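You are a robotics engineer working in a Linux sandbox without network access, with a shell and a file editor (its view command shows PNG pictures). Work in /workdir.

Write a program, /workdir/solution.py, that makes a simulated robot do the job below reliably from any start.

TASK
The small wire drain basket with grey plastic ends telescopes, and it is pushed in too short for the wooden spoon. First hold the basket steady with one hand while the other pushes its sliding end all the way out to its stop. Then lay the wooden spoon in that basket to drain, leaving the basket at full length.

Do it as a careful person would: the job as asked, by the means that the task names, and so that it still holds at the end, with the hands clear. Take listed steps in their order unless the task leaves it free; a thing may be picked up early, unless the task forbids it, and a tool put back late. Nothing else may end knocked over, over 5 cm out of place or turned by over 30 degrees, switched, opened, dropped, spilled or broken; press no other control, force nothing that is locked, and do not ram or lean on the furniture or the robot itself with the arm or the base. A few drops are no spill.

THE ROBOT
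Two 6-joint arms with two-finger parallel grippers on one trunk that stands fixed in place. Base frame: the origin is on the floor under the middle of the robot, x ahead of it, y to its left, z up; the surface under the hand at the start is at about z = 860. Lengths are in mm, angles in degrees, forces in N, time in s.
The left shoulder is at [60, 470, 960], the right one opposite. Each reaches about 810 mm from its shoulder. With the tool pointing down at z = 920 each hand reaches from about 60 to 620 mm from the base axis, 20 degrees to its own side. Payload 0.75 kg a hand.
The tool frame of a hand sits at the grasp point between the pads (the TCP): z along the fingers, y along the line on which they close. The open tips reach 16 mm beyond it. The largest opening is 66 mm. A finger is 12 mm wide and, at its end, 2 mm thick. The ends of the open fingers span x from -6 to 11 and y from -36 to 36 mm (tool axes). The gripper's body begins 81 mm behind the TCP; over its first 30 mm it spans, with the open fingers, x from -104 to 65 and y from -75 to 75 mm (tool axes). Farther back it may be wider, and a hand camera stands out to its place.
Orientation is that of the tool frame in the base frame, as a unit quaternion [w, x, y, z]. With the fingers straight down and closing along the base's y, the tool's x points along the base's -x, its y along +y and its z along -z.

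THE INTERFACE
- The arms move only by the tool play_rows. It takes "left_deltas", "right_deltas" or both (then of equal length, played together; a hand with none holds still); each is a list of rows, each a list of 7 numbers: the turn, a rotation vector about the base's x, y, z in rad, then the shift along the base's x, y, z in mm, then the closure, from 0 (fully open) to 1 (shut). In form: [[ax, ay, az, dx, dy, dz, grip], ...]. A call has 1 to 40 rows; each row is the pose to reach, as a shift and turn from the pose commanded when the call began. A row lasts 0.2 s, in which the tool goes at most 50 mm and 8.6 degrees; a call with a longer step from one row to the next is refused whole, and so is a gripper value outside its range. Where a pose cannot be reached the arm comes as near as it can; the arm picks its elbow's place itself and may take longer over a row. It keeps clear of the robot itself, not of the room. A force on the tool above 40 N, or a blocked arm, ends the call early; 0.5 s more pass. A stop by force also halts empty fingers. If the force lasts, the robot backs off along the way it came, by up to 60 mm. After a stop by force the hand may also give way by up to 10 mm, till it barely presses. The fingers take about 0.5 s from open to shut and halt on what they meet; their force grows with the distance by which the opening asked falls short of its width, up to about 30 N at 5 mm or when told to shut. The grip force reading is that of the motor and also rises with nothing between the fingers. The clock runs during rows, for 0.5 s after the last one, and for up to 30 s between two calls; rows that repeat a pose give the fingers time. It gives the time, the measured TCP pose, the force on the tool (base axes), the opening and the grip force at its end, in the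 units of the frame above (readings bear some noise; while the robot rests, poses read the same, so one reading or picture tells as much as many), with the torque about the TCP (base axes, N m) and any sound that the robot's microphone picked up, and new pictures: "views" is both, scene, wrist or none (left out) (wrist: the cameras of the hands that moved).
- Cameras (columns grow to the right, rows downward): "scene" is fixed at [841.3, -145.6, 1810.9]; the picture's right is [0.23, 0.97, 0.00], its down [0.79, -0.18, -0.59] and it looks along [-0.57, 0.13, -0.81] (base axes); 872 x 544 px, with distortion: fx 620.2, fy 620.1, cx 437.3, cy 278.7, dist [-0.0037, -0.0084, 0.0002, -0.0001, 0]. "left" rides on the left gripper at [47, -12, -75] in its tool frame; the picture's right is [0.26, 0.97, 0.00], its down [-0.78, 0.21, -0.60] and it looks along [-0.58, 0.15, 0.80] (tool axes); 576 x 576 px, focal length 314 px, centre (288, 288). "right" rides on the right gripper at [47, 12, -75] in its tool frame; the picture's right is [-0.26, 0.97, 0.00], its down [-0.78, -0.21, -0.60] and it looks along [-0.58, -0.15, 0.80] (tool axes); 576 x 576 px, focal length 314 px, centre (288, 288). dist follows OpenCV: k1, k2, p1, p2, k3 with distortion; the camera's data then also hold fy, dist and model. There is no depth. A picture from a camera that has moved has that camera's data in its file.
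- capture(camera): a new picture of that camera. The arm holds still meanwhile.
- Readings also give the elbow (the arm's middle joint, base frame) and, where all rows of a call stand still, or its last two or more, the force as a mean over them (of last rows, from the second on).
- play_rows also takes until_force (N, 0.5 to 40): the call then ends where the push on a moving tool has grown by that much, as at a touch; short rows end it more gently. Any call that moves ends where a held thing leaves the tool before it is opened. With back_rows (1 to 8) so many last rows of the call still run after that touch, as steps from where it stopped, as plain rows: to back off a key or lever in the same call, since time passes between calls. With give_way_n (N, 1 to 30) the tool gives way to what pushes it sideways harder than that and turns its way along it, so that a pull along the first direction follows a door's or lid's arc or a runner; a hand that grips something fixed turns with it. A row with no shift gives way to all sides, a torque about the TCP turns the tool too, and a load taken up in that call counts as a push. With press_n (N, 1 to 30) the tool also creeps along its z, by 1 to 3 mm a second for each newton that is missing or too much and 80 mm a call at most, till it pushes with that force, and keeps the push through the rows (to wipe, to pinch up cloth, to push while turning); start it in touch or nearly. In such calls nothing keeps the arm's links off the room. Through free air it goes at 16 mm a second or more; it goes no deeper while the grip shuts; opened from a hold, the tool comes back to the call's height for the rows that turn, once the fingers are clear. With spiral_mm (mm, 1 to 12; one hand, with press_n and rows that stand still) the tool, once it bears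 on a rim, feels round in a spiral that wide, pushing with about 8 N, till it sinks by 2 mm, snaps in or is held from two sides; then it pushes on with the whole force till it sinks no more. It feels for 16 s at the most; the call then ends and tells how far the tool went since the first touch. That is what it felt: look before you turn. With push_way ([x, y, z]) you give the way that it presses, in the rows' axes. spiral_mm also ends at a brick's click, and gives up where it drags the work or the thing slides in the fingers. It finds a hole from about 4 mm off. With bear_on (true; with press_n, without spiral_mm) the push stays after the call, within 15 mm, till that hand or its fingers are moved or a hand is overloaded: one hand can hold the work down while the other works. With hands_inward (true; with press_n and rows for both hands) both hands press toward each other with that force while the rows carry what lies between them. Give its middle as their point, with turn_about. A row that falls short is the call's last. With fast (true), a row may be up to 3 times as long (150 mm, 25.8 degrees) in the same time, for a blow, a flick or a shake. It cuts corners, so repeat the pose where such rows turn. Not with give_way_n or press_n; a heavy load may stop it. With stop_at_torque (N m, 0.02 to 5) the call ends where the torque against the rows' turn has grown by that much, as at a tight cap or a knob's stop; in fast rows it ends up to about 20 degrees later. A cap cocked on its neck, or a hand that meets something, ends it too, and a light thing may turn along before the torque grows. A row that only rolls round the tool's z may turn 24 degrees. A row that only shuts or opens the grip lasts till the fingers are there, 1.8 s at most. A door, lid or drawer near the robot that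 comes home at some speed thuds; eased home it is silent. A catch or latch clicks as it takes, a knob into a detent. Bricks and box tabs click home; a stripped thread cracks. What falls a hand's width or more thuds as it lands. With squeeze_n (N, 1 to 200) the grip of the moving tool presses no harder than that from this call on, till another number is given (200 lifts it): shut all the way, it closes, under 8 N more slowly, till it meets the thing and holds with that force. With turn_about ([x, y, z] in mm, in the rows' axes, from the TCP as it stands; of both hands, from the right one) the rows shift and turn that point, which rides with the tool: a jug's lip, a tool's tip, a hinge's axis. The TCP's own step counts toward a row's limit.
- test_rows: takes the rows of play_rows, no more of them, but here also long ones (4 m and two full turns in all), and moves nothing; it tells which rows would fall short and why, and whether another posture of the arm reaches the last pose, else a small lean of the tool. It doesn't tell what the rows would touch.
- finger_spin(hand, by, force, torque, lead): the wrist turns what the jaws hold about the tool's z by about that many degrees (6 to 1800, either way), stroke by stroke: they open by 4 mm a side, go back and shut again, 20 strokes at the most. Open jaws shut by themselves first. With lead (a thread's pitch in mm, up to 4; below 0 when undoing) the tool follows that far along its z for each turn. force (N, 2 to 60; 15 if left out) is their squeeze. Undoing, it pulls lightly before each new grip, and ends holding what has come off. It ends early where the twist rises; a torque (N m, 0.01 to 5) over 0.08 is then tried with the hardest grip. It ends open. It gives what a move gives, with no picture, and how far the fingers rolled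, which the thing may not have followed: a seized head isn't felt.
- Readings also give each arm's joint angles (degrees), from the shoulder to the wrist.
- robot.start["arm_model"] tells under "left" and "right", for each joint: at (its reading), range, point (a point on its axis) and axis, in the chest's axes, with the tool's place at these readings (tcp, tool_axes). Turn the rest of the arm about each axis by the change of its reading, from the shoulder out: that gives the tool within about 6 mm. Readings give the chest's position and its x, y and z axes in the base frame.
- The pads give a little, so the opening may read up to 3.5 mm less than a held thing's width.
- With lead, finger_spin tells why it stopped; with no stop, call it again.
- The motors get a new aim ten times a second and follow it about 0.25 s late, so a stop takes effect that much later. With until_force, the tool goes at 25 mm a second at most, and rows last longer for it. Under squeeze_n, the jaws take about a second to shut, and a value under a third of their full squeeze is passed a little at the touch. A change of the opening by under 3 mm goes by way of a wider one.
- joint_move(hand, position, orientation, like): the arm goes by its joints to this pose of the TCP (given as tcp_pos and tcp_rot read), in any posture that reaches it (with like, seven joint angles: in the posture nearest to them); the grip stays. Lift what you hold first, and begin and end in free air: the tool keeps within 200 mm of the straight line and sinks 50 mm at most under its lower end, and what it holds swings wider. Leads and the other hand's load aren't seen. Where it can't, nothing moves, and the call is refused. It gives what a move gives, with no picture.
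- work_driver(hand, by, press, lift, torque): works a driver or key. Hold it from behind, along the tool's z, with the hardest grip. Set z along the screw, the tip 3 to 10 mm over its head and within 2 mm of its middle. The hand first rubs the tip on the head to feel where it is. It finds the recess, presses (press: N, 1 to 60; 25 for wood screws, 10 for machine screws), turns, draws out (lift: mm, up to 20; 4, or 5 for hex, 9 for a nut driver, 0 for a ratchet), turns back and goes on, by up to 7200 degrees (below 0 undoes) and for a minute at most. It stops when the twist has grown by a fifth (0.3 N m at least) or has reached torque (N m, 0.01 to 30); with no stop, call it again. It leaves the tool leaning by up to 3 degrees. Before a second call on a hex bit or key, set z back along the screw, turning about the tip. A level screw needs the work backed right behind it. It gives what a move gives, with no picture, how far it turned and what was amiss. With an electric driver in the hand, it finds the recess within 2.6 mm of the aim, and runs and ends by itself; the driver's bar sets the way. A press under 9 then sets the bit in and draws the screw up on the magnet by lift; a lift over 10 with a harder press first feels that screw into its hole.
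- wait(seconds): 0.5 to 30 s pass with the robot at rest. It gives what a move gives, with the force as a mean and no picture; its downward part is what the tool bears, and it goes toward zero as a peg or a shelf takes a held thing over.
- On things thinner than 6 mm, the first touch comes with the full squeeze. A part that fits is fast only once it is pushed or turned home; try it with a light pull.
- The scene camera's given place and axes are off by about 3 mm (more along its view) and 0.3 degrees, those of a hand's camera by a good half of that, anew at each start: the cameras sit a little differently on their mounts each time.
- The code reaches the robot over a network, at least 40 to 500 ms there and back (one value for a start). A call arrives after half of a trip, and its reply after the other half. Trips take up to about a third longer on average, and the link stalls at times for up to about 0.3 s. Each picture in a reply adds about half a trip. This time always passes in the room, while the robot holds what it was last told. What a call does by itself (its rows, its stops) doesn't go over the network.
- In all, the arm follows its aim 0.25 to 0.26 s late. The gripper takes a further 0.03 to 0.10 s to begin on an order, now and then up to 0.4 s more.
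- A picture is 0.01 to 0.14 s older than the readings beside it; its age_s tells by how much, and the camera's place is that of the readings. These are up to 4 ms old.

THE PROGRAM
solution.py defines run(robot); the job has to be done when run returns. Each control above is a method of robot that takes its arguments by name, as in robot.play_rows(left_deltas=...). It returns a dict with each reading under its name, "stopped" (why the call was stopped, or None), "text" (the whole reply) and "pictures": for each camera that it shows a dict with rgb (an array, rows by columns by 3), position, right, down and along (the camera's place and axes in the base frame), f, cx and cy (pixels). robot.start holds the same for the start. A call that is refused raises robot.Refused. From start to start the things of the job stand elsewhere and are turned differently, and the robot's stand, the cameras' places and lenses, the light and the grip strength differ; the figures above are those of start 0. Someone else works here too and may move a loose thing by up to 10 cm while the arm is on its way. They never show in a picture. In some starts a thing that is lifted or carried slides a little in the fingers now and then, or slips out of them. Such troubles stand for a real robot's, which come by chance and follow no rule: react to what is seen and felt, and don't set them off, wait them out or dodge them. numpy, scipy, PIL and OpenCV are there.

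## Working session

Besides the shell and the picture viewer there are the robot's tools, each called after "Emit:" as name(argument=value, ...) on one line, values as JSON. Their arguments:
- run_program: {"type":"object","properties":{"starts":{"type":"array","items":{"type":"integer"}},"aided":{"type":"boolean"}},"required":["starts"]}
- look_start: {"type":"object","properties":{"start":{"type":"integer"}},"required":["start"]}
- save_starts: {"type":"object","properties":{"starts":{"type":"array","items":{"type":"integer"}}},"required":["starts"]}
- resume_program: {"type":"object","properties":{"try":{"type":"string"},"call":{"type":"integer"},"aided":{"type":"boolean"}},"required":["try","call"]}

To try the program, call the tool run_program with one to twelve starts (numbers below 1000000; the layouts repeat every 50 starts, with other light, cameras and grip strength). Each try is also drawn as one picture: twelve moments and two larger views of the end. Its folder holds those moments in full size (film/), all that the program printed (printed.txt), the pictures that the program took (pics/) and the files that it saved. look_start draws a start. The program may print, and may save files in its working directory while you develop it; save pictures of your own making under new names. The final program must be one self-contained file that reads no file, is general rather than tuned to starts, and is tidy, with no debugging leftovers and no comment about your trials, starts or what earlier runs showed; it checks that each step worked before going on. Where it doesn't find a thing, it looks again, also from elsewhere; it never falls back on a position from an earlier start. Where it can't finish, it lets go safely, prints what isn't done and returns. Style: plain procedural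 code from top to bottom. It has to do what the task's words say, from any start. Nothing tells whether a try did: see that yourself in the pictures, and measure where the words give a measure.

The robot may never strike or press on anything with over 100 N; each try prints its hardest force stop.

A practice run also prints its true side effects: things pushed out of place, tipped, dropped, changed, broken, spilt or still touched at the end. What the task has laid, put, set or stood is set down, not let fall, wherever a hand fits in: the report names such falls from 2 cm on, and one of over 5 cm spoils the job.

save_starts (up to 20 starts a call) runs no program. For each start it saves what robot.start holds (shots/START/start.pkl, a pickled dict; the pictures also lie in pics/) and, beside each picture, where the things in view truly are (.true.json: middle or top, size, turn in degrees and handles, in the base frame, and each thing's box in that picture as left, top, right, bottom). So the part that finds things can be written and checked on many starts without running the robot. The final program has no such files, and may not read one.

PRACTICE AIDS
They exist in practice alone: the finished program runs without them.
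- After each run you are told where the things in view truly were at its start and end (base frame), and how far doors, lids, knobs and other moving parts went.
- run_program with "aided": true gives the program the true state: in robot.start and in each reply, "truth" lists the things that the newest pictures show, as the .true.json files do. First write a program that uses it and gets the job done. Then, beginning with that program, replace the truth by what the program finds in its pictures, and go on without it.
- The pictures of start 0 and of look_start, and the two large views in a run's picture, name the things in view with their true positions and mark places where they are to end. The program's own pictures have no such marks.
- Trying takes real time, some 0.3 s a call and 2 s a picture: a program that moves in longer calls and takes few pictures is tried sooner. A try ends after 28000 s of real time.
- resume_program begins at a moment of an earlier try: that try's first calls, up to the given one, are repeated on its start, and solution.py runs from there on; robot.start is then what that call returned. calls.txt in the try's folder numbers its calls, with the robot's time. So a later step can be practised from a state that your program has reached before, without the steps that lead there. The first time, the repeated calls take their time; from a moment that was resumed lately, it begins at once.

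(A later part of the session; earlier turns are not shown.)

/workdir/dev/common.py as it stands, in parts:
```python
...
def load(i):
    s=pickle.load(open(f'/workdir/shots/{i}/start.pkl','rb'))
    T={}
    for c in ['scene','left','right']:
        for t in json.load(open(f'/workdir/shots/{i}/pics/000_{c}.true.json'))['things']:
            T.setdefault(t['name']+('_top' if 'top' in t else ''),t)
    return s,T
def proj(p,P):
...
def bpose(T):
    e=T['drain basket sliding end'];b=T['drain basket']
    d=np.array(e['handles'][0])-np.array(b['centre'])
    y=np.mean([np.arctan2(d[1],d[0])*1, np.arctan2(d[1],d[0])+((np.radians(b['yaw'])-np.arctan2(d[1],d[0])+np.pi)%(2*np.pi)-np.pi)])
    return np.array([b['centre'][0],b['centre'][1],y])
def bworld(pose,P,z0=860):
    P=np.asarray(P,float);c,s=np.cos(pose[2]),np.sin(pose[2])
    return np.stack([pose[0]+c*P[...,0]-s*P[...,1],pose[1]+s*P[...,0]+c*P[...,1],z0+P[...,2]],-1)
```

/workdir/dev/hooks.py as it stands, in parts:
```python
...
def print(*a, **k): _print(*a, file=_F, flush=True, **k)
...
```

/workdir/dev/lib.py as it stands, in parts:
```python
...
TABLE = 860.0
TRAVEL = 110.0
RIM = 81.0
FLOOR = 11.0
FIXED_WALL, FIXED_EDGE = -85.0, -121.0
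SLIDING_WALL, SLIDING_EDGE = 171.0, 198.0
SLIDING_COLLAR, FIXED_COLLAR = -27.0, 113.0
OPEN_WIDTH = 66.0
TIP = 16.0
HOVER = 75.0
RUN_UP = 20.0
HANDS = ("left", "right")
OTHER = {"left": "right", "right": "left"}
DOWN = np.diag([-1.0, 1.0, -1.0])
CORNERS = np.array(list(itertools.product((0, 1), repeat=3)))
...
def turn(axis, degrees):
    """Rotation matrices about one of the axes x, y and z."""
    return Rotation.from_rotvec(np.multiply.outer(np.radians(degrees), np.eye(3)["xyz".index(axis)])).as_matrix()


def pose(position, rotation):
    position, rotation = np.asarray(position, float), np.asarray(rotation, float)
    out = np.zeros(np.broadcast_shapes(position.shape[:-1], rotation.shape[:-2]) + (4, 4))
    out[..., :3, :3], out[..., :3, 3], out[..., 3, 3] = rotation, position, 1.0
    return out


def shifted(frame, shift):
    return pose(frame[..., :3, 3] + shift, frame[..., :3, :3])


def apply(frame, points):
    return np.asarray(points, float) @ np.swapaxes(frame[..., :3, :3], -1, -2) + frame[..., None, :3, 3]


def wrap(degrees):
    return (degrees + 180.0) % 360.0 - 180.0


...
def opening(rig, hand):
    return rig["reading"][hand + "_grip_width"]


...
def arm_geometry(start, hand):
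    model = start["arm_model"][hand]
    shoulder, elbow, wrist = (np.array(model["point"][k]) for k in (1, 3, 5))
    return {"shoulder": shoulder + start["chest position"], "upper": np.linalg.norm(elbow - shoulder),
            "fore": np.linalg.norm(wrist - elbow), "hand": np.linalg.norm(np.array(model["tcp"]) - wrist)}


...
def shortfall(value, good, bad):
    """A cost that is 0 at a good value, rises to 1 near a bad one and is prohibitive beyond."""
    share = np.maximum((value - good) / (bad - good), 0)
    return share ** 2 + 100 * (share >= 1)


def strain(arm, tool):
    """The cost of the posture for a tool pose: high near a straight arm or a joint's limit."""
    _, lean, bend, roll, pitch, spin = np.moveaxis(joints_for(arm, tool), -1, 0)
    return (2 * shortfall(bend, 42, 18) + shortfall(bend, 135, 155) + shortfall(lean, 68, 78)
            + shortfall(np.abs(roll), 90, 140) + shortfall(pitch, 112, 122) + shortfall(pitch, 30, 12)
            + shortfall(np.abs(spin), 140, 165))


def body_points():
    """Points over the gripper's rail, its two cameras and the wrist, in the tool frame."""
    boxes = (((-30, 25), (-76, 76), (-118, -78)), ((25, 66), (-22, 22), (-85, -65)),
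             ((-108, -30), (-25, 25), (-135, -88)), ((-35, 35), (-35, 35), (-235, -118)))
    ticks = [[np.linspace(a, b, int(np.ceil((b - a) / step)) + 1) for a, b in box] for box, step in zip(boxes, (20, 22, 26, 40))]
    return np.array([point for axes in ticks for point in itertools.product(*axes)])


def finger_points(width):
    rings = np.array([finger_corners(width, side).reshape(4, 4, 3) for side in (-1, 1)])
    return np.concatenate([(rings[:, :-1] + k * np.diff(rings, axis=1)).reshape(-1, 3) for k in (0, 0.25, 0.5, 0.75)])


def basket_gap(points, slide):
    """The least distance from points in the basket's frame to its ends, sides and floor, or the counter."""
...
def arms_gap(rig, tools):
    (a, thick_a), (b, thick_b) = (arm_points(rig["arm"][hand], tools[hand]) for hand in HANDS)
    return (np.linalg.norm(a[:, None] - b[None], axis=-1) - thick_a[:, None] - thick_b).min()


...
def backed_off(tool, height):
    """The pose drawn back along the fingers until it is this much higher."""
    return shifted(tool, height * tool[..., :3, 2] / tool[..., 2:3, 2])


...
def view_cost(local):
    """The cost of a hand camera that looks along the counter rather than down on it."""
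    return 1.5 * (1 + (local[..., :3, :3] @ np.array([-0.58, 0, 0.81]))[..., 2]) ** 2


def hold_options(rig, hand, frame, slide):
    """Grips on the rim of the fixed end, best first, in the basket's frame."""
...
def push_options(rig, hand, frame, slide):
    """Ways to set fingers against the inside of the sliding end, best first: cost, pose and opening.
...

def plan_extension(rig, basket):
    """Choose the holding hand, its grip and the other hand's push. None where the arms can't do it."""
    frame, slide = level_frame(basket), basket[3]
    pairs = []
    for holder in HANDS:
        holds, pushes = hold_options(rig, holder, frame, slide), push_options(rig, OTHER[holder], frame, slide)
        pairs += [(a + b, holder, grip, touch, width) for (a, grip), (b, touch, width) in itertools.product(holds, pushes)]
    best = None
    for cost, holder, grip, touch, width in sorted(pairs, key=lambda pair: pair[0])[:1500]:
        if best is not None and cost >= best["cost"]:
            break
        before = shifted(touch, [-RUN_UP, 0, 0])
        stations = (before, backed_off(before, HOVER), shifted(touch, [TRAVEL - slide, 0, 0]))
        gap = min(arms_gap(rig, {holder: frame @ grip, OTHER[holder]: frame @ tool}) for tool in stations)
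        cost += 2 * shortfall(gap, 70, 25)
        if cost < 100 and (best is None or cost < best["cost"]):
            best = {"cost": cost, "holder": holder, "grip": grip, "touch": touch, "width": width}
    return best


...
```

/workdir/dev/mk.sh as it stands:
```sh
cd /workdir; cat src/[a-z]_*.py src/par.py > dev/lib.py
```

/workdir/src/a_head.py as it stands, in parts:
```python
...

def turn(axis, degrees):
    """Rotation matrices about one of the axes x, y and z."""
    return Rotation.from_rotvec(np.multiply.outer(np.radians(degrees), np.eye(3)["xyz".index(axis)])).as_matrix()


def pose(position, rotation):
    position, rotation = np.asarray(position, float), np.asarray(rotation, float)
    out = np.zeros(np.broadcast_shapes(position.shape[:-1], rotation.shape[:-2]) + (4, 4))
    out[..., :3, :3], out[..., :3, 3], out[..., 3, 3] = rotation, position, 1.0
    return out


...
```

View /workdir/dev/m0.png

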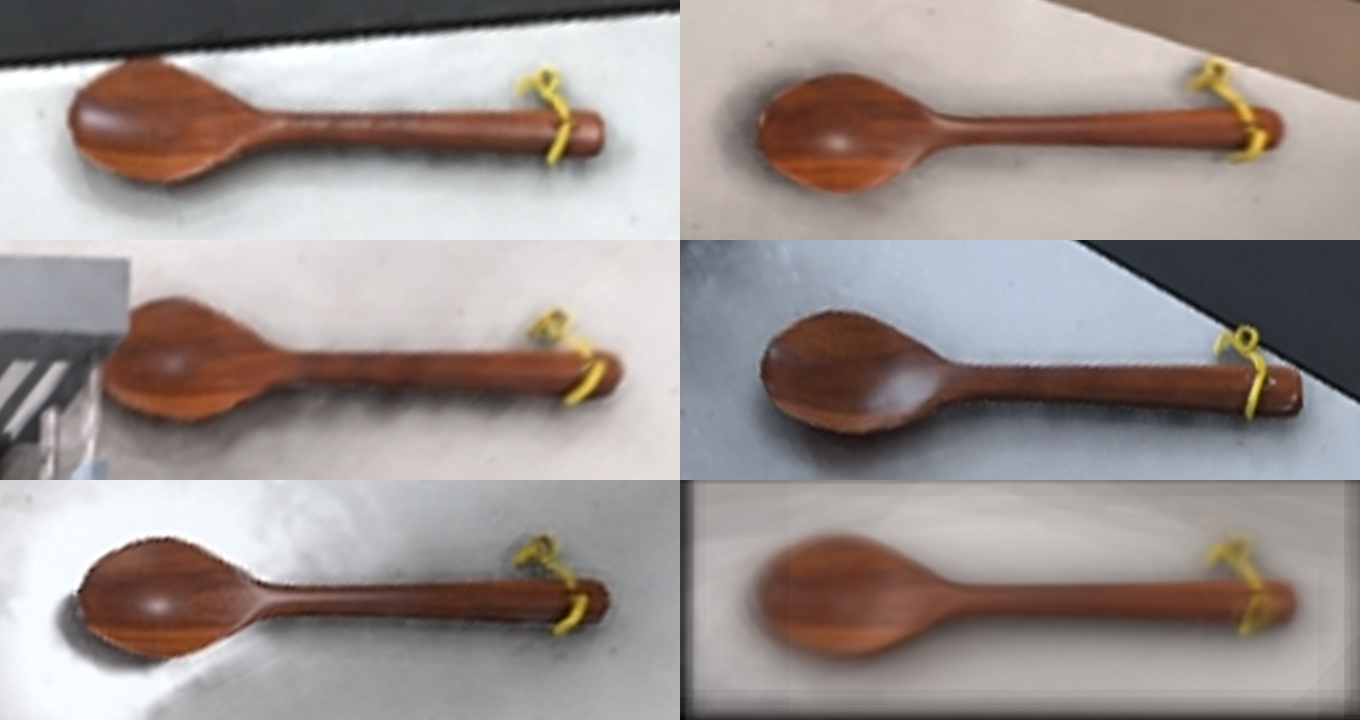

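```bash
cd /workdir; cp -r src src_old; cat > src/b_see.py <<'E'
# ---------------------------------------------------------------- pictures

def finger_corners(width, side):
    """Corners of one finger's hull in the tool frame."""
    rings = ((TIP, -6, 8, 3), (-25, -18, 20, 17), (-55, -27, 28, 27), (-80, -20, 20, 28))
    return np.array([[x, side * (width / 2 + y), z] for z, x0, x1, thick in rings for x in (x0, x1) for y in (0, thick)])


def make_view(picture, tool=None, width=OPEN_WIDTH):
    """An undistorted picture as maps of plastic and of wood, with its camera and a mask of usable pixels.

    Colour ratios hardly depend on shading: against the counter the plastic is bluer and the
    wood far redder. For a hand camera, tool is that hand's pose and width its opening.
    """
    rgb = np.asarray(picture["rgb"], np.float32)
    lens = np.array([picture["f"], picture.get("fy", picture["f"]), picture["cx"] - 0.5, picture["cy"] - 0.5])
    if picture.get("dist") is not None:
        matrix = np.array([[lens[0], 0, lens[2]], [0, lens[1], lens[3]], [0, 0, 1]])
        rgb = cv2.undistort(rgb, matrix, np.asarray(picture["dist"], float))
    if tool is not None:
        rgb = cv2.resize(rgb, None, fx=0.5, fy=0.5, interpolation=cv2.INTER_AREA)
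        lens = np.r_[lens[:2] / 2, lens[2:] / 2 - 0.25]
    rgb = cv2.GaussianBlur(rgb, (0, 0), 0.6)
    axes = Rotation.from_matrix(np.array([picture["right"], picture["down"], picture["along"]]).T).as_matrix()
    view = {"camera": pose(picture["position"], axes), "lens": lens, "tool": tool}
    hidden = np.zeros(rgb.shape[:2], np.uint8)
    if tool is not None:
        for side in (-1, 1):
            outline = project(view, apply(tool, finger_corners(width, side)))
            cv2.fillConvexPoly(hidden, cv2.convexHull(outline.astype(np.int32)), 1)
        hidden = cv2.dilate(hidden, np.ones((7, 7), np.uint8))
    light = rgb.max(2)
    usable = (hidden == 0) & (light > 20)
    log = np.log(rgb + 8)
    counter = usable & (rgb[..., 1] >= np.percentile(rgb[..., 1][usable], 50))
    blue, red = (ratio - np.median(ratio[counter]) for ratio in (log[..., 2] - log[..., 0], log[..., 0] - log[..., 1]))
    view["plastic"] = np.stack([np.clip(blue, -0.1, 0.3), usable & (red < 0.25)]).astype(np.float32)
    view["wood"] = np.stack([0.6 * np.clip(np.minimum(red, -0.65 * blue) - 0.08, 0, 0.25), usable]).astype(np.float32)
    return view


def project(view, points):
    local = (points - view["camera"][:3, 3]) @ view["camera"][:3, :3]
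    return local[..., :2] / np.maximum(local[..., 2:], 3.0) * view["lens"][:2] + view["lens"][2:]


def sample(view, image, points):
    pixels = project(view, points).astype(np.float32)
    return cv2.remap(image, pixels[..., 0], pixels[..., 1], cv2.INTER_LINEAR)


def cropped(view, points):
    """The part of a view around some points, or None where they are out of sight."""
    size = view["wood"].shape[:0:-1]
    pixels = project(view, points)
    low, high = np.clip(pixels.min(0) - 25, 0, size).astype(int), np.clip(pixels.max(0) + 25, 0, size).astype(int)
    if (high - low).min() < 40:
        return None
    part = {name: view[name][:, low[1]:high[1], low[0]:high[0]] for name in ("plastic", "wood")}
    return {**view, **part, "lens": view["lens"] - np.r_[0, 0, low]}


def band_pass(image, usable, blur):
    def smooth(sigma):
        return cv2.GaussianBlur(image * usable, (0, 0), sigma) / (cv2.GaussianBlur(usable, (0, 0), sigma) + 1e-3)
    return smooth(blur) - smooth(4 * blur + 3)


# ---------------------------------------------------------------- the two things

def basket_shape(slide):
    """The basket as convex pieces with their shades, and the bars that mark it from above.

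    A bar is u, z, its extent along u and v, and the axis of a plan across which it is a ridge.
    """
    rows = []

    def add(shade, u0, u1, v0, v1, z0, z1, pieces=1):
        cuts = np.linspace(v0, v1, pieces + 1)
        rows.extend((shade, u0, u1, a, b, z0, z1) for a, b in zip(cuts, cuts[1:]))

    for wall, edge in ((FIXED_WALL, FIXED_EDGE), (SLIDING_WALL + slide, SLIDING_EDGE + slide)):
        back = wall + PAR['wt'] * np.sign(edge - wall)
        add(1, wall, edge, -PAR['hw'], PAR['hw'], RIM - PAR['th'], RIM, 4)
        add(1, wall, back, -PAR['pw'], PAR['pw'], PAR['band'], RIM - PAR['th'], 4)
        add(1, wall, back, -PAR['fw'], PAR['fw'], 0, PAR['foot'], 4)
        for bar in (np.arange(8) - 3.5) * PAR['pitch']:
            add(1, wall, back, bar - PAR['bar'], bar + PAR['bar'], PAR['foot'], PAR['band'])
        for side in (-1, 1):
            add(1, wall, back, side * PAR['post'], side * PAR['pw'], PAR['pz'], PAR['band'])
    h = PAR['cw']
    for collar in (SLIDING_COLLAR + slide, FIXED_COLLAR):
        add(PAR['lc'], collar - h, collar + h, -PAR['cbw'], PAR['cbw'], PAR['cb0'], PAR['cb'], 4)
        for side in (-1, 1):
            add(PAR['lc'], collar - h, collar + h, side * PAR['cv0'], side * PAR['cv1'], PAR['cz0'], PAR['cz1'])
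    rods = [(k % 2, (k - 4) * PAR['rp'], PAR['rb']) for k in range(9)]
    rods += [(k % 2, side * PAR['rv'], PAR['rz'] - k * PAR['rdz']) for k in range(4) for side in (-1, 1)]
    spans = ((FIXED_WALL, SLIDING_COLLAR + slide - h, (0,)), (SLIDING_COLLAR + slide + h, FIXED_COLLAR - h, (0, 1)),
             (FIXED_COLLAR + h, SLIDING_WALL + slide, (1,)))
    r = PAR['rr']
    for start, end, halves in spans:
        for half, v, z in rods:
            if half in halves:
                add(PAR['lr'], start, end, v - r, v + r, z - r, z + r)
    rows = np.array(rows)
    bars = [((FIXED_WALL + FIXED_EDGE) / 2, RIM, 28, 164, 1), ((SLIDING_WALL + SLIDING_EDGE) / 2 + slide, RIM, 28, 164, 1),
            (SLIDING_COLLAR + slide, FLOOR, 20, 164, 1), (FIXED_COLLAR, FLOOR, 20, 164, 1)]
    return {"stuff": "plastic", "shades": rows[:, 0], "pieces": rows[:, CORNERS + [1, 3, 5]], "bars": bars}


def spoon_shape(_slide=0.0):
    """The spoon in the same terms. Its u runs from the bowl to the handle's end."""
    # u, half width, underside, top
    sections = np.array(PAR['spoon'], float)
    rings = np.array([[[u, side * half * share, z] for side in (-1, 1)
                       for share, z in ((0.4, low), (1, 0.3 * low + 0.7 * top), (0.8, top))] for u, half, low, top in sections])
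    pieces = np.concatenate([rings[:-1], rings[1:]], axis=1)
    bars = [(-88, 14, 60, 52, 0), (-88, 14, 60, 52, 0), (-10, 10, 52, 20, 0), (40, 10, 52, 20, 0), (90, 10, 52, 20, 0)]
    return {"stuff": "wood", "shades": np.ones(len(pieces)), "pieces": pieces, "bars": bars}


# ---------------------------------------------------------------- finding things in a view

def level_frame(place):
    """The frame of a thing on the counter. A place is x, y, yaw, slide, rise, tilt x, tilt y.

    The last three take up the difference between a hand's true pose and its reading.
    """
    return pose([place[0], place[1], TABLE + place[4]], turn("z", place[2]))


def hand_tilt(place):
    return Rotation.from_rotvec([place[5], place[6], 0.0], degrees=True).as_matrix()


def target(place, local):
    """The reading at which a hand has a given pose in the frame of a thing that it has seen."""
    tool = level_frame(place) @ local
    return pose(tool[:3, 3], hand_tilt(place) @ tool[:3, :3])


def seen_frame(view, place):
    """The frame of a thing as it appears to a camera that is taken to be where it is read."""
    if view["tool"] is None:
        return level_frame(place)
    pivot, tilt = view["tool"][:3, 3], hand_tilt(place)
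    return pose(pivot - tilt @ pivot, tilt) @ level_frame(place)


def draw(view, shape, place):
    """A picture of a thing's shades, painted from the far pieces to the near ones."""
    frame, pieces = seen_frame(view, place), shape["pieces"]
    eye = apply(np.linalg.inv(frame), view["camera"][None, :3, 3])[0]
    gap = np.abs(np.clip(eye, pieces.min(1), pieces.max(1)) - eye)
    order = np.lexsort((-gap[:, 1] - gap[:, 2], -np.round(gap[:, 0], 1)))
    corners = apply(frame, pieces)
    pixels = project(view, corners)
    size = view["wood"].shape[:0:-1]
    ahead = ((corners - view["camera"][:3, 3]) @ view["camera"][:3, 2]).min(1) > 3
    shown = ahead & (pixels.max(1) > 0).all(1) & (pixels.min(1) < size).all(1)
    fine = np.round((pixels * 3 + 1) * 16).astype(np.int32)
    image = np.full((size[1] * 3, size[0] * 3), 50, np.uint8)
    for i in order[shown[order]]:
        cv2.fillConvexPoly(image, cv2.convexHull(fine[i]), int(50 + 100 * shape["shades"][i]), cv2.LINE_8, 4)
    return (cv2.resize(image, size, interpolation=cv2.INTER_AREA).astype(np.float32) - 50) / 100


def fit(view, shape_of, place, blurs, free_slide=False):
    """Adjust a place until the drawn thing matches the picture. Gives the place and the match, up to 1."""
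    place = np.array(place, float)
    shape = shape_of(place[3])
    points = apply(level_frame(place), shape["pieces"].reshape(-1, 3))
    part = cropped(view, points) if view["tool"] is None else view
    if part is None:
        return place, 0.0
    picture, usable = part[shape["stuff"]]
    free = [0, 1, 2] + [3] * free_slide + [4, 5, 6] * (view["tool"] is not None)
    stiffness = np.array([0, 0, 0, 0, 1 / 12, 1 / 5, 1 / 5])[free] ** 2
    pixel = np.linalg.norm(points.mean(0) - view["camera"][:3, 3]) / view["lens"][0]
    match = 0.0
    for blur in blurs:
        wanted = band_pass(picture, usable, blur)
        steps = max(0.5 * blur, 0.8) * pixel * np.array([1, 1, 0.5, 1, 1.5, 0.35, 0.35])
        for _ in range(8):
            shape = shape_of(place[3])
            drawn = band_pass(draw(part, shape, place), usable, blur)
            near = usable * (cv2.GaussianBlur(np.abs(drawn), (0, 0), 2 * blur) > 0.02)
            if near.sum() < 500:
                return place, 0.0
            match = (near * wanted * drawn).sum() / np.sqrt((near * wanted ** 2).sum() * (near * drawn ** 2).sum() + 1e-9)
            gain = max((near * wanted * drawn).sum() / (near * drawn ** 2).sum(), 0.06)
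            residual = wanted - gain * drawn
            weight = (near / (1 + (residual / 0.03) ** 2)).ravel()
            slopes = []
            for k in free:
                ends = [place + sign * steps[k] * np.eye(7)[k] for sign in (1, -1)]
                pair = [draw(part, shape_of(end[3]) if k == 3 else shape, end) for end in ends]
                slopes.append(gain * band_pass(pair[0] - pair[1], usable, blur).ravel() / 2)
            slopes = np.array(slopes)
            normal = (slopes * weight) @ slopes.T
            prior = 0.001 * np.trace(normal) / len(free) * pixel ** 2 * blur ** 2 * stiffness
            normal += np.diag(prior * steps[free] ** 2 + 0.002 * np.trace(normal) / len(free) + 1e-9)
            change = np.linalg.solve(normal, slopes @ (weight * residual.ravel()) - prior * steps[free] * place[free])
            change *= min(1.4, 4 / max(np.abs(change).max(), 1e-6))
            place[free] += change * steps[free]
            place[3] = np.clip(place[3], -5, TRAVEL + 8)
            if np.abs(change).max() < 0.2:
                break
    return place, float(match)


def guesses(view, shape_of, around, radius, turns, count):
    """Places near a given one where a thing's bars show best in plans of the view."""
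    shape, cell = shape_of(around[3]), 4.0
    ticks = np.arange(-radius - 340, radius + 340, cell)
    along, across = np.meshgrid(ticks, ticks)
    picture = np.clip(view[shape["stuff"]].prod(0), -0.03, 0.22)
    found = []
    for yaw in around[2] + turns:
        frame = seen_frame(view, np.r_[around[:2], yaw, around[3:]])
        plans = {z: sample(view, picture, apply(frame, np.stack([along, across, np.full_like(along, z)], -1)))
                 for z in {bar[1] for bar in shape["bars"]}}
        score = np.zeros(along.shape)
        for u, z, length, width, axis in shape["bars"]:
            size = (int(length / cell), int(width / cell))
            bar = cv2.blur(plans[z], size)
            ridge = bar - (np.roll(bar, size[1 - axis], axis) + np.roll(bar, -size[1 - axis], axis)) / 2
            score += np.roll(np.sqrt(np.clip(ridge, 0, 0.12)), -round(u / cell), 1)
        score[np.hypot(along, across) > radius] = 0
        for _ in range(3):
            i = np.unravel_index(score.argmax(), score.shape)
            shift = turn("z", yaw) @ [along[i], across[i], 0]
            found.append((score[i], np.r_[around[:2] + shift[:2], wrap(yaw), around[3:]]))
            score[np.hypot(along - along[i], across - across[i]) < 40] = 0
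    places = []
    for _, place in sorted(found, key=lambda item: -item[0]):
        if all(np.hypot(*(place - other)[:2]) > 35 or abs(wrap(place[2] - other[2])) > 15 for other in places):
            places.append(place)
    return places[:count]


def best_fit(view, shape_of, places, free_slide=False):
    """The best of the fits from several places, and its match."""
    coarse, fine = ((5, 2.5), (2.5, 1)) if view["tool"] is None else ((10, 5), (2.5, 1))
    rough = sorted((fit(view, shape_of, place, coarse, free_slide) for place in places), key=lambda found: -found[1])
    return max((fit(view, shape_of, place, fine, free_slide) for place, _ in rough[:3]), key=lambda found: found[1])


def end_for_end(place):
    """The place of a basket with the same outline and its two ends exchanged."""
    reach = FIXED_WALL + SLIDING_WALL + place[3]
    x, y, _ = level_frame(place)[:3, 3] + reach * level_frame(place)[:3, 0]
    return np.r_[x, y, wrap(place[2] + 180), place[3:]]


def search_basket(view, slide):
    """Find the basket anywhere on the counter. Gives its place and the match."""
    around = np.array([450, 50, 0, slide, 0, 0, 0.0])
    place, _ = best_fit(view, basket_shape, guesses(view, basket_shape, around, 450, np.arange(0, 180, 5.0), 4))
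    return best_fit(view, basket_shape, [place, end_for_end(place)])


def search_spoon(view):
    """Find the spoon anywhere on the counter. Gives its place and the match."""
    around = np.array([400, 0, 0, 0, 0, 0, 0.0])
    return best_fit(view, spoon_shape, guesses(view, spoon_shape, around, 450, np.arange(0, 360, 6.0), 4))


E
cat > src/par.py <<'E'
PAR=dict(th=3.5,hw=94,wt=6,band=63,foot=11,fw=81,pitch=19,bar=4,post=79,pw=93,pz=9,cw=7.5,cb0=0,cb=13,cbw=76,cv0=80,cv1=93,cz0=16,cz1=78,rv=86,rz=70,rdz=15,rb=6.5,rp=17.5,rr=3.2,lc=1.7,lr=-0.1,
spoon=[[-134,5,12,18],[-126,17,6,18],[-110,27,2,18],[-90,31,0,18],[-72,27.5,1,18],[-55,19,2,17],[-40,11,3,16],[-25,9,3,15],[50,11,1,14],[122,12.5,0,13],[134,7,2,11]])
E
sh dev/mk.sh
cat > dev/t_scene.py <<'E'
import sys,time; sys.path.insert(0,'dev')
from common import *
from lib import *
R=[]
for i in range(int(sys.argv[1]),40,2):
    s,T=load(i);tr=bpose(T);t0=time.time();V=make_view(s['pictures']['scene'])
    b,m=search_basket(V,0);t1=time.time();sp,ms=search_spoon(V);t=T['wooden spoon']
    R.append([i,*(b[:2]-tr[:2]),wrap(b[2]-np.degrees(tr[2])),m*100,*(sp[:2]-t['centre'][:2]),wrap(sp[2]-t['yaw']),ms*100,t1-t0,time.time()-t1])
R=np.array(R);np.set_printoptions(suppress=True,linewidth=200)
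print(R.min(0).round(1),R.max(0).round(1),sep='\n');print(R[R[:,8]<85].round())
E
export OMP_NUM_THREADS=1; python dev/t_scene.py 0 > /tmp/a & python dev/t_scene.py 1 > /tmp/b; wait; cat /tmp/a /tmp/b
```

```text
[  0.   -6.5 -16.7  -0.6  64.7  -4.5 -11.6  -1.5  68.    1.7   1.5]
[38.  10.4  6.3  0.4 89.  16.1  6.7  0.9 94.8  3.6  2.3]
[[ 10.   5.   2.  -0.  87.   8.   3.  -0.  79.   2.   2.]
 [ 12.   9.   3.  -0.  71.  11.   3.  -0.  81.   2.   2.]
 [ 14.   3.  -1.  -0.  81.   7.   1.  -0.  82.   3.   2.]
 [ 20.  -3.   1.  -0.  85.   2.   1.  -2.  85.   3.   2.]
 [ 22.   0.   6.  -0.  87.   3.   7.  -0.  68.   2.   2.]
 [ 28.  -4.   5.  -0.  86.   0.   5.  -1.  85.   2.   2.]
 [ 32.  -1.   3.  -0.  79.   2.   5.   0.  76.   2.   2.]
 [ 34.  -1. -17.  -0.  75.   5. -12.  -0.  76.   2.   2.]
 [ 36.   4. -10.  -0.  82.   9.  -9.   0.  80.   2.   2.]]
[  1.   -6.  -14.5  -0.5  58.6  -5.2 -12.7  -2.   68.3   1.7   1.6]
[39.  11.2 11.8  0.3 87.9 16.9  9.2  0.9 93.6  4.6  2.2]
[[  3.   6. -13.   0.  69.   9. -13.   0.  77.   2.   2.]
 [  5.   0.   1.  -0.  86.   4.   1.  -1.  80.   2.   2.]
 [  9.   0.  -4.   0.  80.   5.  -5.   0.  68.   2.   2.]
 [ 31.  -6.   4.  -0.  82.  -1.   5.  -0.  83.   2.   2.]
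 [ 37.   1. -15.  -0.  85.   5.  -7.  -0.  79.   2.   2.]]
```

```bash
cd /workdir; cat > src/e_plan2.py <<'E'
# ---------------------------------------------------------------- planning the spoon's way

def spoon_grips(rig, hand, frame):
    """Grips across the handle with the fingertips on the counter, in the spoon's frame, and their costs."""
    u, tilt, spin = np.array(list(itertools.product((-15, 10, 35, 60), np.arange(-36, 37, 6), (0, 180)))).T
    axes = turn("y", tilt) @ turn("z", spin) @ DOWN
    tips = np.stack([u, np.zeros(len(u)), 7 * np.abs(np.sin(np.radians(tilt)))], -1)
    grips = pose(tips - TIP * axes[..., 2], axes)
    stations = (grips, backed_off(grips, HOVER))
    cost = np.max([strain(rig["arm"][hand], frame @ tool) for tool in stations], axis=0)
    return grips, cost + ((u + 15) / 45) ** 2 + (tilt / 30) ** 2 + view_cost(grips)


def spoon_beds():
    """Poses of the spoon on the floor of the extended basket, in the basket's frame, and their costs."""
    middle = (FIXED_WALL + SLIDING_WALL + TRAVEL) / 2
    u, v, yaw, roll, way = np.array(list(itertools.product(
        np.arange(-24, 25, 12), np.arange(-24, 25, 12), np.arange(-18, 19, 6), np.arange(-16, 17, 8), (0, 180)))).T
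    beds = pose(np.stack([middle + u, v, np.full(len(u), FLOOR)], -1), turn("z", way + yaw) @ turn("x", roll))
    points = apply(beds, spoon_shape()["pieces"].reshape(-1, 3))
    cost = (shortfall(np.abs(points[..., 0] - middle).max(1), 135, 168) + shortfall(np.abs(points[..., 1]).max(1), 36, 68)
            + (roll / 16) ** 2)
    return beds[cost < 100], cost[cost < 100]


def plan_laying(rig, spoon, basket):
    """Choose the hand, its grip on the spoon and the spoon's bed. None where no single hand can do it."""
    start, goal = level_frame(spoon), level_frame(basket)
    beds, bed_costs = spoon_beds()
    solid = np.r_[body_points(), finger_points(40)[finger_points(40)[:, 2] < -10]]
    best = None
    for hand in HANDS:
        grips, grip_costs = spoon_grips(rig, hand, start)
        grips, grip_costs = grips[grip_costs < 100], grip_costs[grip_costs < 100]
        tools = beds[:, None] @ grips
        costs = bed_costs[:, None] + grip_costs + strain(rig["arm"][hand], goal @ shifted(tools, [0, 0, CARRY - FLOOR]))
        for flat in np.argsort(costs, axis=None)[:6000]:
            i, k = np.unravel_index(flat, costs.shape)
            if costs[i, k] >= (100 if best is None else best["cost"]):
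                break
            cost = costs[i, k] + 2 * shortfall(basket_gap(apply(tools[i, k], solid), TRAVEL), 24, 4)
            if cost < (100 if best is None else best["cost"]):
                best = {"cost": cost, "hand": hand, "grip": grips[k], "bed": beds[i]}
    return best


E
sed -i 's/^RUN_UP = 20.0/RUN_UP = 20.0\nCARRY = 115.0/' src/a_head.py; sh dev/mk.sh
cat > dev/t_lay.py <<'E'
import sys,time; sys.path.insert(0,'dev')
from common import *
from lib import *
for i in range(40):
    s,T=load(i);tr=bpose(T);t0=time.time();t=T['wooden spoon']
    rig={'arm':{h:arm_geometry(s,h) for h in HANDS}}
    b=np.array([tr[0],tr[1],np.degrees(tr[2]),110,0,0,0]);sp=np.array([*t['centre'][:2],t['yaw'],0,0,0,0])
    p=plan_laying(rig,sp,b);mid=apply(level_frame(b),[[98,0,0]])[0][:2]
    pre=f"{i} b{mid.round().astype(int)} {b[2]:.0f} s{sp[:3].astype(int)}"
    if p is None: print(pre,'NONE',round(time.time()-t0,1));continue
    g=p['grip'];e=Rotation.from_matrix(p['bed'][:3,:3]).as_euler('ZYX',degrees=True)
    if p['cost']>2: print(pre,f"{p['cost']:.1f}",p['hand'][0],'u',round((g[:3,3]+16*g[:3,2])[0]),'tilt',round(np.degrees(np.arcsin(g[0,2]))),p['bed'][:2,3],e.round()[[0,2]],'gap',round(basket_gap(apply(p['bed']@g,body_points()),110)),round(time.time()-t0,1))
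print(rig['arm'])
E
OMP_NUM_THREADS=1 python dev/t_lay.py
```

```text
Traceback (most recent call last):
  File "/workdir/dev/t_lay.py", line 8, in <module>
    p=plan_laying(rig,sp,b);mid=apply(level_frame(b),[[98,0,0]])[0][:2]
  File "/workdir/dev/lib.py", line 689, in plan_laying
    costs = bed_costs[:, None] + grip_costs + strain(rig["arm"][hand], goal @ shifted(tools, [0, 0, CARRY - FLOOR]))
                                              ~~~~~~^^^^^^^^^^^^^^^^^^^^^^^^^^^^^^^^^^^^^^^^^^^^^^^^^^^^^^^^^^^^^^^^
  File "/workdir/dev/lib.py", line 507, in strain
    _, lean, bend, roll, pitch, spin = np.moveaxis(joints_for(arm, tool), -1, 0)
                                                   ~~~~~~~~~~^^^^^^^^^^^
  File "/workdir/dev/lib.py", line 484, in joints_for
    rest = np.swapaxes(turn("z", waist) @ turn("y", np.degrees(lean + bend)), -1, -2) @ tool[..., :3, :3]
                       ~~~~^^^^^^^^^^^^
  File "/workdir/dev/lib.py", line 34, in turn
    return Rotation.from_rotvec(np.multiply.outer(np.radians(degrees), np.eye(3)["xyz".index(axis)])).as_matrix()
           ~~~~~~~~~~~~~~~~~~~~^^^^^^^^^^^^^^^^^^^^^^^^^^^^^^^^^^^^^^^^^^^^^^^^^^^^^^^^^^^^^^^^^^^^^^
  File "scipy/spatial/transform/_rotation.pyx", line 1280, in scipy.spatial.transform._rotation.Rotation.from_rotvec
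ValueError: Expected `rot_vec` to have shape (3,) or (N, 3), got (1370, 31, 3)
```

```bash
cd /workdir; python - <<'E'
s=open('src/a_head.py').read()
old=s[s.index('def turn('):s.index('def pose(')]
new='''def turn(axis, degrees):
    """Rotation matrices about one of the axes x, y and z."""
    vectors = np.outer(degrees, np.eye(3)["xyz".index(axis)])
    return Rotation.from_rotvec(vectors, degrees=True).as_matrix().reshape(np.shape(degrees) + (3, 3))


'''
open('src/a_head.py','w').write(s.replace(old,new))
E
sh dev/mk.sh; OMP_NUM_THREADS=1 python dev/t_lay.py
```

```text
1 b[519 -16] -92 s[ 315  -14 -108] 3.1 r u 10 tilt -24 [122. -12.] [-6.  0.] gap 13 0.3
2 b[519  70] 2 s[ 295 -188  -90] 3.4 l u -15 tilt 30 [98. 24.] [0. 8.] gap 16 0.2
7 b[487   3] 98 s[ 326 -164  -90] 2.8 l u -15 tilt 30 [ 98. -24.] [180.   8.] gap 16 0.5
15 b[413  62] 176 s[ 326 -164  -90] 2.8 l u -15 tilt 30 [86. 24.] [180.  -8.] gap 13 0.3
19 b[494  44] -32 s[ 285 -213  -44] NONE 0.1
24 b[465 177] -28 s[ 274 -185  -75] 2.5 l u -15 tilt 30 [98. 24.] [0. 8.] gap 16 0.1
26 b[416 178] 128 s[ 333 -238 -102] NONE 0.1
27 b[550 132] 8 s[ 297 -238  -83] NONE 0.1
29 b[586 181] 20 s[ 339 -198  -61] 4.3 l u -15 tilt 36 [98.  0.] [-12.   8.] gap 9 0.1
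35 b[510  19] -90 s[ 316  -37 -108] 2.5 l u -15 tilt 24 [74.  0.] [12.  0.] gap 13 0.2
36 b[510  19] -90 s[ 347 -108  -99] 2.6 l u -15 tilt 24 [74.  0.] [12.  0.] gap 13 0.2
37 b[395 122] 179 s[ 291 -167  -67] 2.0 l u -15 tilt 24 [98.  0.] [180.   0.] gap 13 0.1
38 b[541 -11] 70 s[ 326 -164  -90] 2.9 r u -15 tilt 30 [86.  0.] [-18.   8.] gap 16 0.2
{'left': {'shoulder': array([ 59.9, 469.9, 959.7]), 'upper': np.float64(305.8198979791864), 'fore': np.float64(299.97581569186536), 'hand': np.float64(199.80985961658646)}, 'right': {'shoulder': array([  59.9, -470.1,  959.7]), 'upper': np.float64(305.88502742043454), 'fore': np.float64(299.9269911161715), 'hand': np.float64(199.71932805815266)}}
```

```bash
cd /workdir; cat > src/e_plan2.py <<'E'
# ---------------------------------------------------------------- planning the spoon's way

def spoon_points():
    return spoon_shape()["pieces"].reshape(-1, 3)


def outside_basket(basket, points):
    """How far the nearest of some points lies outside the basket's outline, seen from above."""
    u, v, _ = np.moveaxis(apply(np.linalg.inv(level_frame(basket)), points), -1, 0)
    return np.max([FIXED_EDGE - u, u - SLIDING_EDGE - basket[3], np.abs(v) - 94], axis=0).min(-1)


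def spoon_grips():
    """Grips across the handle with the fingertips level with its underside, in the spoon's frame, and their costs."""
    u, tilt, spin = np.array(list(itertools.product((-15, 10, 35, 60), np.arange(-36, 37, 6), (0, 180)))).T
    axes = turn("y", tilt) @ turn("z", spin) @ DOWN
    tips = np.stack([u, np.zeros(len(u)), 7 * np.abs(np.sin(np.radians(tilt)))], -1)
    grips = pose(tips - TIP * axes[..., 2], axes)
    return grips, ((u + 15) / 45) ** 2 + (tilt / 30) ** 2 + view_cost(grips)


def gripper_gap(basket, tools, width):
    """The clearance between the basket and grippers at some poses, leaving out the fingers' ends."""
    fingers = finger_points(width)
    points = np.r_[body_points()[body_points()[:, 2] > -120], fingers[fingers[:, 2] < -10][::3]]
    return basket_gap(apply(np.linalg.inv(level_frame(basket)) @ tools, points), basket[3])


def reach_costs(rig, hand, frames):
    """For each of some frames of the spoon and each grip, the cost of reaching it and of standing over it."""
    tools = frames[:, None] @ spoon_grips()[0]
    return np.maximum(strain(rig["arm"][hand], tools), strain(rig["arm"][hand], backed_off(tools, HOVER)))


def basket_beds(rig, hand, basket):
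    """For each grip, the best pose of the spoon on the basket's floor, in the basket's frame, and its cost."""
    middle = (FIXED_WALL + SLIDING_WALL + TRAVEL) / 2
    u, v, yaw, roll, way = np.array(list(itertools.product(
        np.arange(-24, 25, 12), np.arange(-24, 25, 12), np.arange(-18, 19, 6), np.arange(-16, 17, 8), (0, 180)))).T
    beds = pose(np.stack([middle + u, v, np.full(len(u), FLOOR)], -1), turn("z", way + yaw) @ turn("x", roll))
    points = apply(beds, spoon_points())
    fits = (shortfall(np.abs(points[..., 0] - middle).max(1), 135, 168)
            + shortfall(np.abs(points[..., 1]).max(1), 36, 68) + (roll / 16) ** 2)
    beds, fits = beds[fits < 100], fits[fits < 100]
    choices = []
    for grip in spoon_grips()[0]:
        tools = level_frame(basket) @ beds @ grip
        costs = fits + strain(rig["arm"][hand], shifted(tools, [0, 0, CARRY - FLOOR]))
        some = np.argsort(costs)[:80]
        costs = costs[some] + 2 * shortfall(gripper_gap(basket, tools[some], RELEASE_WIDTH), 24, 4)
        choices.append((beds[some[costs.argmin()]], costs.min()))
    return [np.array(column) for column in zip(*choices)]


def counter_spots(spoon, basket):
    """Frames on the free strip of counter before the basket where the spoon could change hands, and their costs."""
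    x, y, yaw = np.array(list(itertools.product((0, 25, 50, 75), np.arange(-240, 241, 30), np.arange(-45, 46, 15)))).T
    spots = pose(np.stack([spoon[0] + x, y, np.full(len(x), TABLE)], -1), turn("z", spoon[2] + yaw))
    points = apply(spots, spoon_points())
    front = apply(level_frame(spoon), spoon_points())[:, 0].min()
    costs = (shortfall(outside_basket(basket, points), 70, 20) + shortfall(points[..., 0].min(1), front + 20, front - 15)
             + shortfall(points[..., 0].max(1), 400, 480) + ((y - spoon[1]) / 250) ** 2)
    return spots[costs < 100], costs[costs < 100]


def plan_laying(rig, spoon, basket):
    """Choose a hand, its grip on the spoon and where it lays it. None where the arms can't do it.

    The bed is in the basket's frame. Where no one hand reaches both things well, the plan has
    a spot on the counter instead, from which the spoon can be taken on.
    """
    grips, grip_costs = spoon_grips()
    frame = level_frame(spoon)
    spots, spot_costs = counter_spots(spoon, basket)
    clearance = 2 * shortfall(gripper_gap(basket, frame @ grips, OPEN_WIDTH), 24, 4)
    picks = {hand: grip_costs + clearance + reach_costs(rig, hand, frame[None])[0] for hand in HANDS}
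    beds = {hand: basket_beds(rig, hand, basket) for hand in HANDS}
    plans = []
    for hand in HANDS:
        turned = level_frame(basket)[:3, :3] @ beds[hand][0][:, :3, 0].T
        costs = picks[hand] + beds[hand][1] + 0.25 * (1 - frame[:3, 0] @ turned)
        k = costs.argmin()
        plans.append({"cost": costs[k], "hand": hand, "grip": grips[k], "bed": beds[hand][0][k]})
    if len(spots):
        there = {hand: reach_costs(rig, hand, spots) for hand in HANDS}
        onward = np.min([(there[hand] + grip_costs + beds[hand][1]).min(1) for hand in HANDS], axis=0)
        for hand in HANDS:
            costs = RELAY_COST + picks[hand] + there[hand] + (spot_costs + onward)[:, None]
            i, k = np.unravel_index(costs.argmin(), costs.shape)
            plans.append({"cost": costs[i, k], "hand": hand, "grip": grips[k], "spot": spots[i]})
    best = min(plans, key=lambda plan: plan["cost"])
    return best if best["cost"] < 100 else None


E
python - <<'E'
s=open('src/a_head.py').read()
s=s.replace('CARRY = 115.0','CARRY = 115.0\nRELEASE_WIDTH = 40.0\nRELAY_COST = 2.5')
open('src/a_head.py','w').write(s)
s=open('src/d_plan.py').read()
old=s[s.index('def plan_extension'):]
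new='''def plan_extension(rig, basket, draw):
    """Choose the holding hand, its grip and the other hand's push. None where the arms can't do it.

    Draw is how far the holding hand first pulls the basket toward the robot.
    """
    slide = basket[3]
    frame = shifted(level_frame(basket), [-draw, 0, 0])
    pairs = []
    for holder in HANDS:
        holds = hold_options(rig, holder, level_frame(basket), slide)
        pushes = push_options(rig, OTHER[holder], frame, slide)
        pairs += [(a + b, holder, grip, touch, width) for (a, grip), (b, touch, width) in itertools.product(holds, pushes)]
    best = None
    for cost, holder, grip, touch, width in sorted(pairs, key=lambda pair: pair[0])[:1500]:
        if best is not None and cost >= best["cost"]:
            break
        before = shifted(touch, [-RUN_UP, 0, 0])
        stations = (before, backed_off(before, HOVER), shifted(touch, [TRAVEL - slide, 0, 0]))
        gap = min(arms_gap(rig, {holder: frame @ grip, OTHER[holder]: frame @ tool}) for tool in stations)
        cost += 2 * shortfall(gap, 70, 25)
        if cost < 100 and (best is None or cost < best["cost"]):
            best = {"cost": cost, "holder": holder, "grip": grip, "touch": touch, "width": width, "draw": draw}
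    return best


'''
open('src/d_plan.py','w').write(s.replace(old,new))
E
sh dev/mk.sh
cat > dev/t_lay.py <<'E'
import sys,time; sys.path.insert(0,'dev')
from common import *
from lib import *
for i in range(int(sys.argv[1]),40,2):
    s,T=load(i);tr=bpose(T);t=T['wooden spoon']
    rig={'arm':{h:arm_geometry(s,h) for h in HANDS}}
    b=np.array([tr[0],tr[1],np.degrees(tr[2]),0,0,0,0]);sp=np.array([*t['centre'][:2],t['yaw'],0,0,0,0])
    t0=time.time();p=plan_extension(rig,b+[8,0,0,0,0,0,0],0)
    if p is None or p['cost']>4: print(i,'EXT',b[:3].round(),[(lambda p:p and (round(p['cost'],1),p['width']))(plan_extension(rig,b+[8,0,0,0,0,0,0],d)) for d in (0,15,30)],round(time.time()-t0,1))
    b[3]=110;t0=time.time()
    p=plan_laying(rig,sp,b);mid=apply(level_frame(b),[[98,0,0]])[0][:2]
    pre=f"{i} b{mid.round().astype(int)} {b[2]:.0f} s{sp[:3].astype(int)} out {outside_basket(b,apply(level_frame(sp),spoon_points())):.0f}"
    if p is None: print(pre,'NONE',round(time.time()-t0,1));continue
    g=p['grip'];B=p.get('bed',p.get('spot'));e=Rotation.from_matrix(B[:3,:3]).as_euler('ZYX',degrees=True)
    if p['cost']>2.5: print(pre,f"{p['cost']:.1f}",'bed' in p,p['hand'][0],'u',round((g[:3,3]+16*g[:3,2])[0]),'tilt',round(np.degrees(np.arcsin(g[0,2]))),B[:2,3],e.round()[[0,2]],round(time.time()-t0,1))
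E
export OMP_NUM_THREADS=1; python dev/t_lay.py 0 > /tmp/a & python dev/t_lay.py 1 > /tmp/b; wait; cat /tmp/a /tmp/b
```

```text
2 EXT [421.  67.   2.] [None, (np.float64(4.9), 26), (np.float64(4.2), 26)] 3.5
2 b[519  70] 2 s[ 295 -188  -90] out 23 3.9 True l u -15 tilt 30 [98. 12.] [-6.  8.] 0.6
8 EXT [491. 225.  13.] [(np.float64(5.4), 26), (np.float64(5.0), 26), (np.float64(4.2), 26)] 1.8
14 b[430 -15] -104 s[ 276 -164  -90] out 10 4.3 True r u 60 tilt -18 [98.  0.] [0. 0.] 0.7
22 EXT [501. 263.  17.] [(np.float64(7.5), 26), (np.float64(7.0), 26), (np.float64(6.4), 0)] 1.3
24 b[465 177] -28 s[ 274 -185  -75] out 211 2.9 False r u -15 tilt 0 [274. -60.] [-90.   0.] 0.7
26 b[416 178] 128 s[ 333 -238 -102] out 119 4.1 False r u -15 tilt 0 [358. -90.] [-72.   0.] 0.7
36 b[510  19] -90 s[ 347 -108  -99] out 24 5.0 True r u 35 tilt -24 [122.   0.] [-12.   0.] 0.7
38 b[541 -11] 70 s[ 326 -164  -90] out 41 3.6 True r u 35 tilt -30 [86. 12.] [174.  -8.] 0.7
1 b[519 -16] -92 s[ 315  -14 -108] out 53 3.1 True r u 10 tilt -24 [122. -12.] [-6.  0.] 0.6
3 EXT [ 439.  174. -175.] [(np.float64(4.6), 66.0), (np.float64(4.6), 66.0), (np.float64(4.5), 66.0)] 1.7
5 b[479 138] -106 s[ 303    7 -105] out 10 6.9 False r u 60 tilt -18 [303.  60.] [-90.   0.] 0.6
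7 b[487   3] 98 s[ 326 -164  -90] out 45 3.2 True r u 10 tilt -24 [74. 12.] [174.   0.] 0.6
15 EXT [511.  55. 176.] [(np.float64(5.6), 0), (np.float64(5.7), 0), (np.float64(5.7), 0)] 1.6
15 b[413  62] 176 s[ 326 -164  -90] out 3 4.1 True l u -15 tilt 30 [98.  0.] [180.   0.] 0.7
17 EXT [ 389.  153. -162.] [(np.float64(4.1), 66.0), (np.float64(4.1), 66.0), (np.float64(4.1), 66.0)] 2.6
19 EXT [411.  96. -32.] [(np.float64(5.2), 0), (np.float64(3.9), 26), (np.float64(2.8), 26)] 1.9
19 b[494  44] -32 s[ 285 -213  -44] out 186 3.5 False r u -15 tilt 0 [ 285. -120.] [-59.   0.] 0.7
23 b[378 -47] -131 s[232 -66 -87] out -39 NONE 0.7
27 EXT [453. 118.   8.] [(np.float64(4.9), 26), (np.float64(3.8), 26), (np.float64(3.1), 26)] 3.6
27 b[550 132] 8 s[ 297 -238  -83] out 101 4.5 False r u -15 tilt 0 [ 297. -120.] [-83.   0.] 0.7
29 EXT [494. 147.  20.] [(np.float64(4.8), 26), (np.float64(3.5), 26), (np.float64(2.9), 26)] 1.4
29 b[586 181] 20 s[ 339 -198  -61] out 127 3.9 False r u -15 tilt 0 [339. -90.] [-76.   0.] 0.7
35 b[510  19] -90 s[ 316  -37 -108] out 40 3.8 True l u -15 tilt 12 [ 74. -12.] [0. 8.] 0.7
37 EXT [493. 120. 179.] [(np.float64(4.9), 66.0), (np.float64(4.8), 66.0), (np.float64(4.7), 66.0)] 1.8
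39 b[410 114] -78 s[ 298 -135  -93] out 13 5.4 True r u 35 tilt -30 [122. -12.] [-6.  0.] 0.7
```

```bash
cd /workdir; cat > dev/ov.py <<'E'
import sys; sys.path.insert(0,'dev')
from common import *
from lib import *
tiles=[]
for i in map(int,sys.argv[1:]):
    s,T=load(i);tr=bpose(T);p=s['pictures']['scene']
    y,x=np.meshgrid(np.arange(-400,450,2.),np.arange(100,700,2.))
    px=proj(p,np.stack([x,y,0*x+860],-1)).astype(np.float32)
    im=cv2.remap(p['rgb'],px[...,0],px[...,1],cv2.INTER_LINEAR)[...,::-1].copy()
    for a,b,hw,c in ((-121,308,94,(0,0,255)),(-91,287,90,(0,200,0))):
        W=bworld(tr,[[a,-hw,0],[b,-hw,0],[b,hw,0],[a,hw,0]])
        cv2.polylines(im,[np.int32(np.c_[(W[:,1]+400)/2,(W[:,0]-100)/2])],True,c,1)
    cv2.putText(im,str(i),(5,20),0,.7,(0,0,255),2);tiles.append(im)
cv2.imwrite('dev/m0.png',np.vstack([np.hstack(tiles[k:k+3]) for k in range(0,len(tiles),3)]))
E
python dev/ov.py 23 15 14 5 39 36 2 26 29
```

```text
(no output)
```

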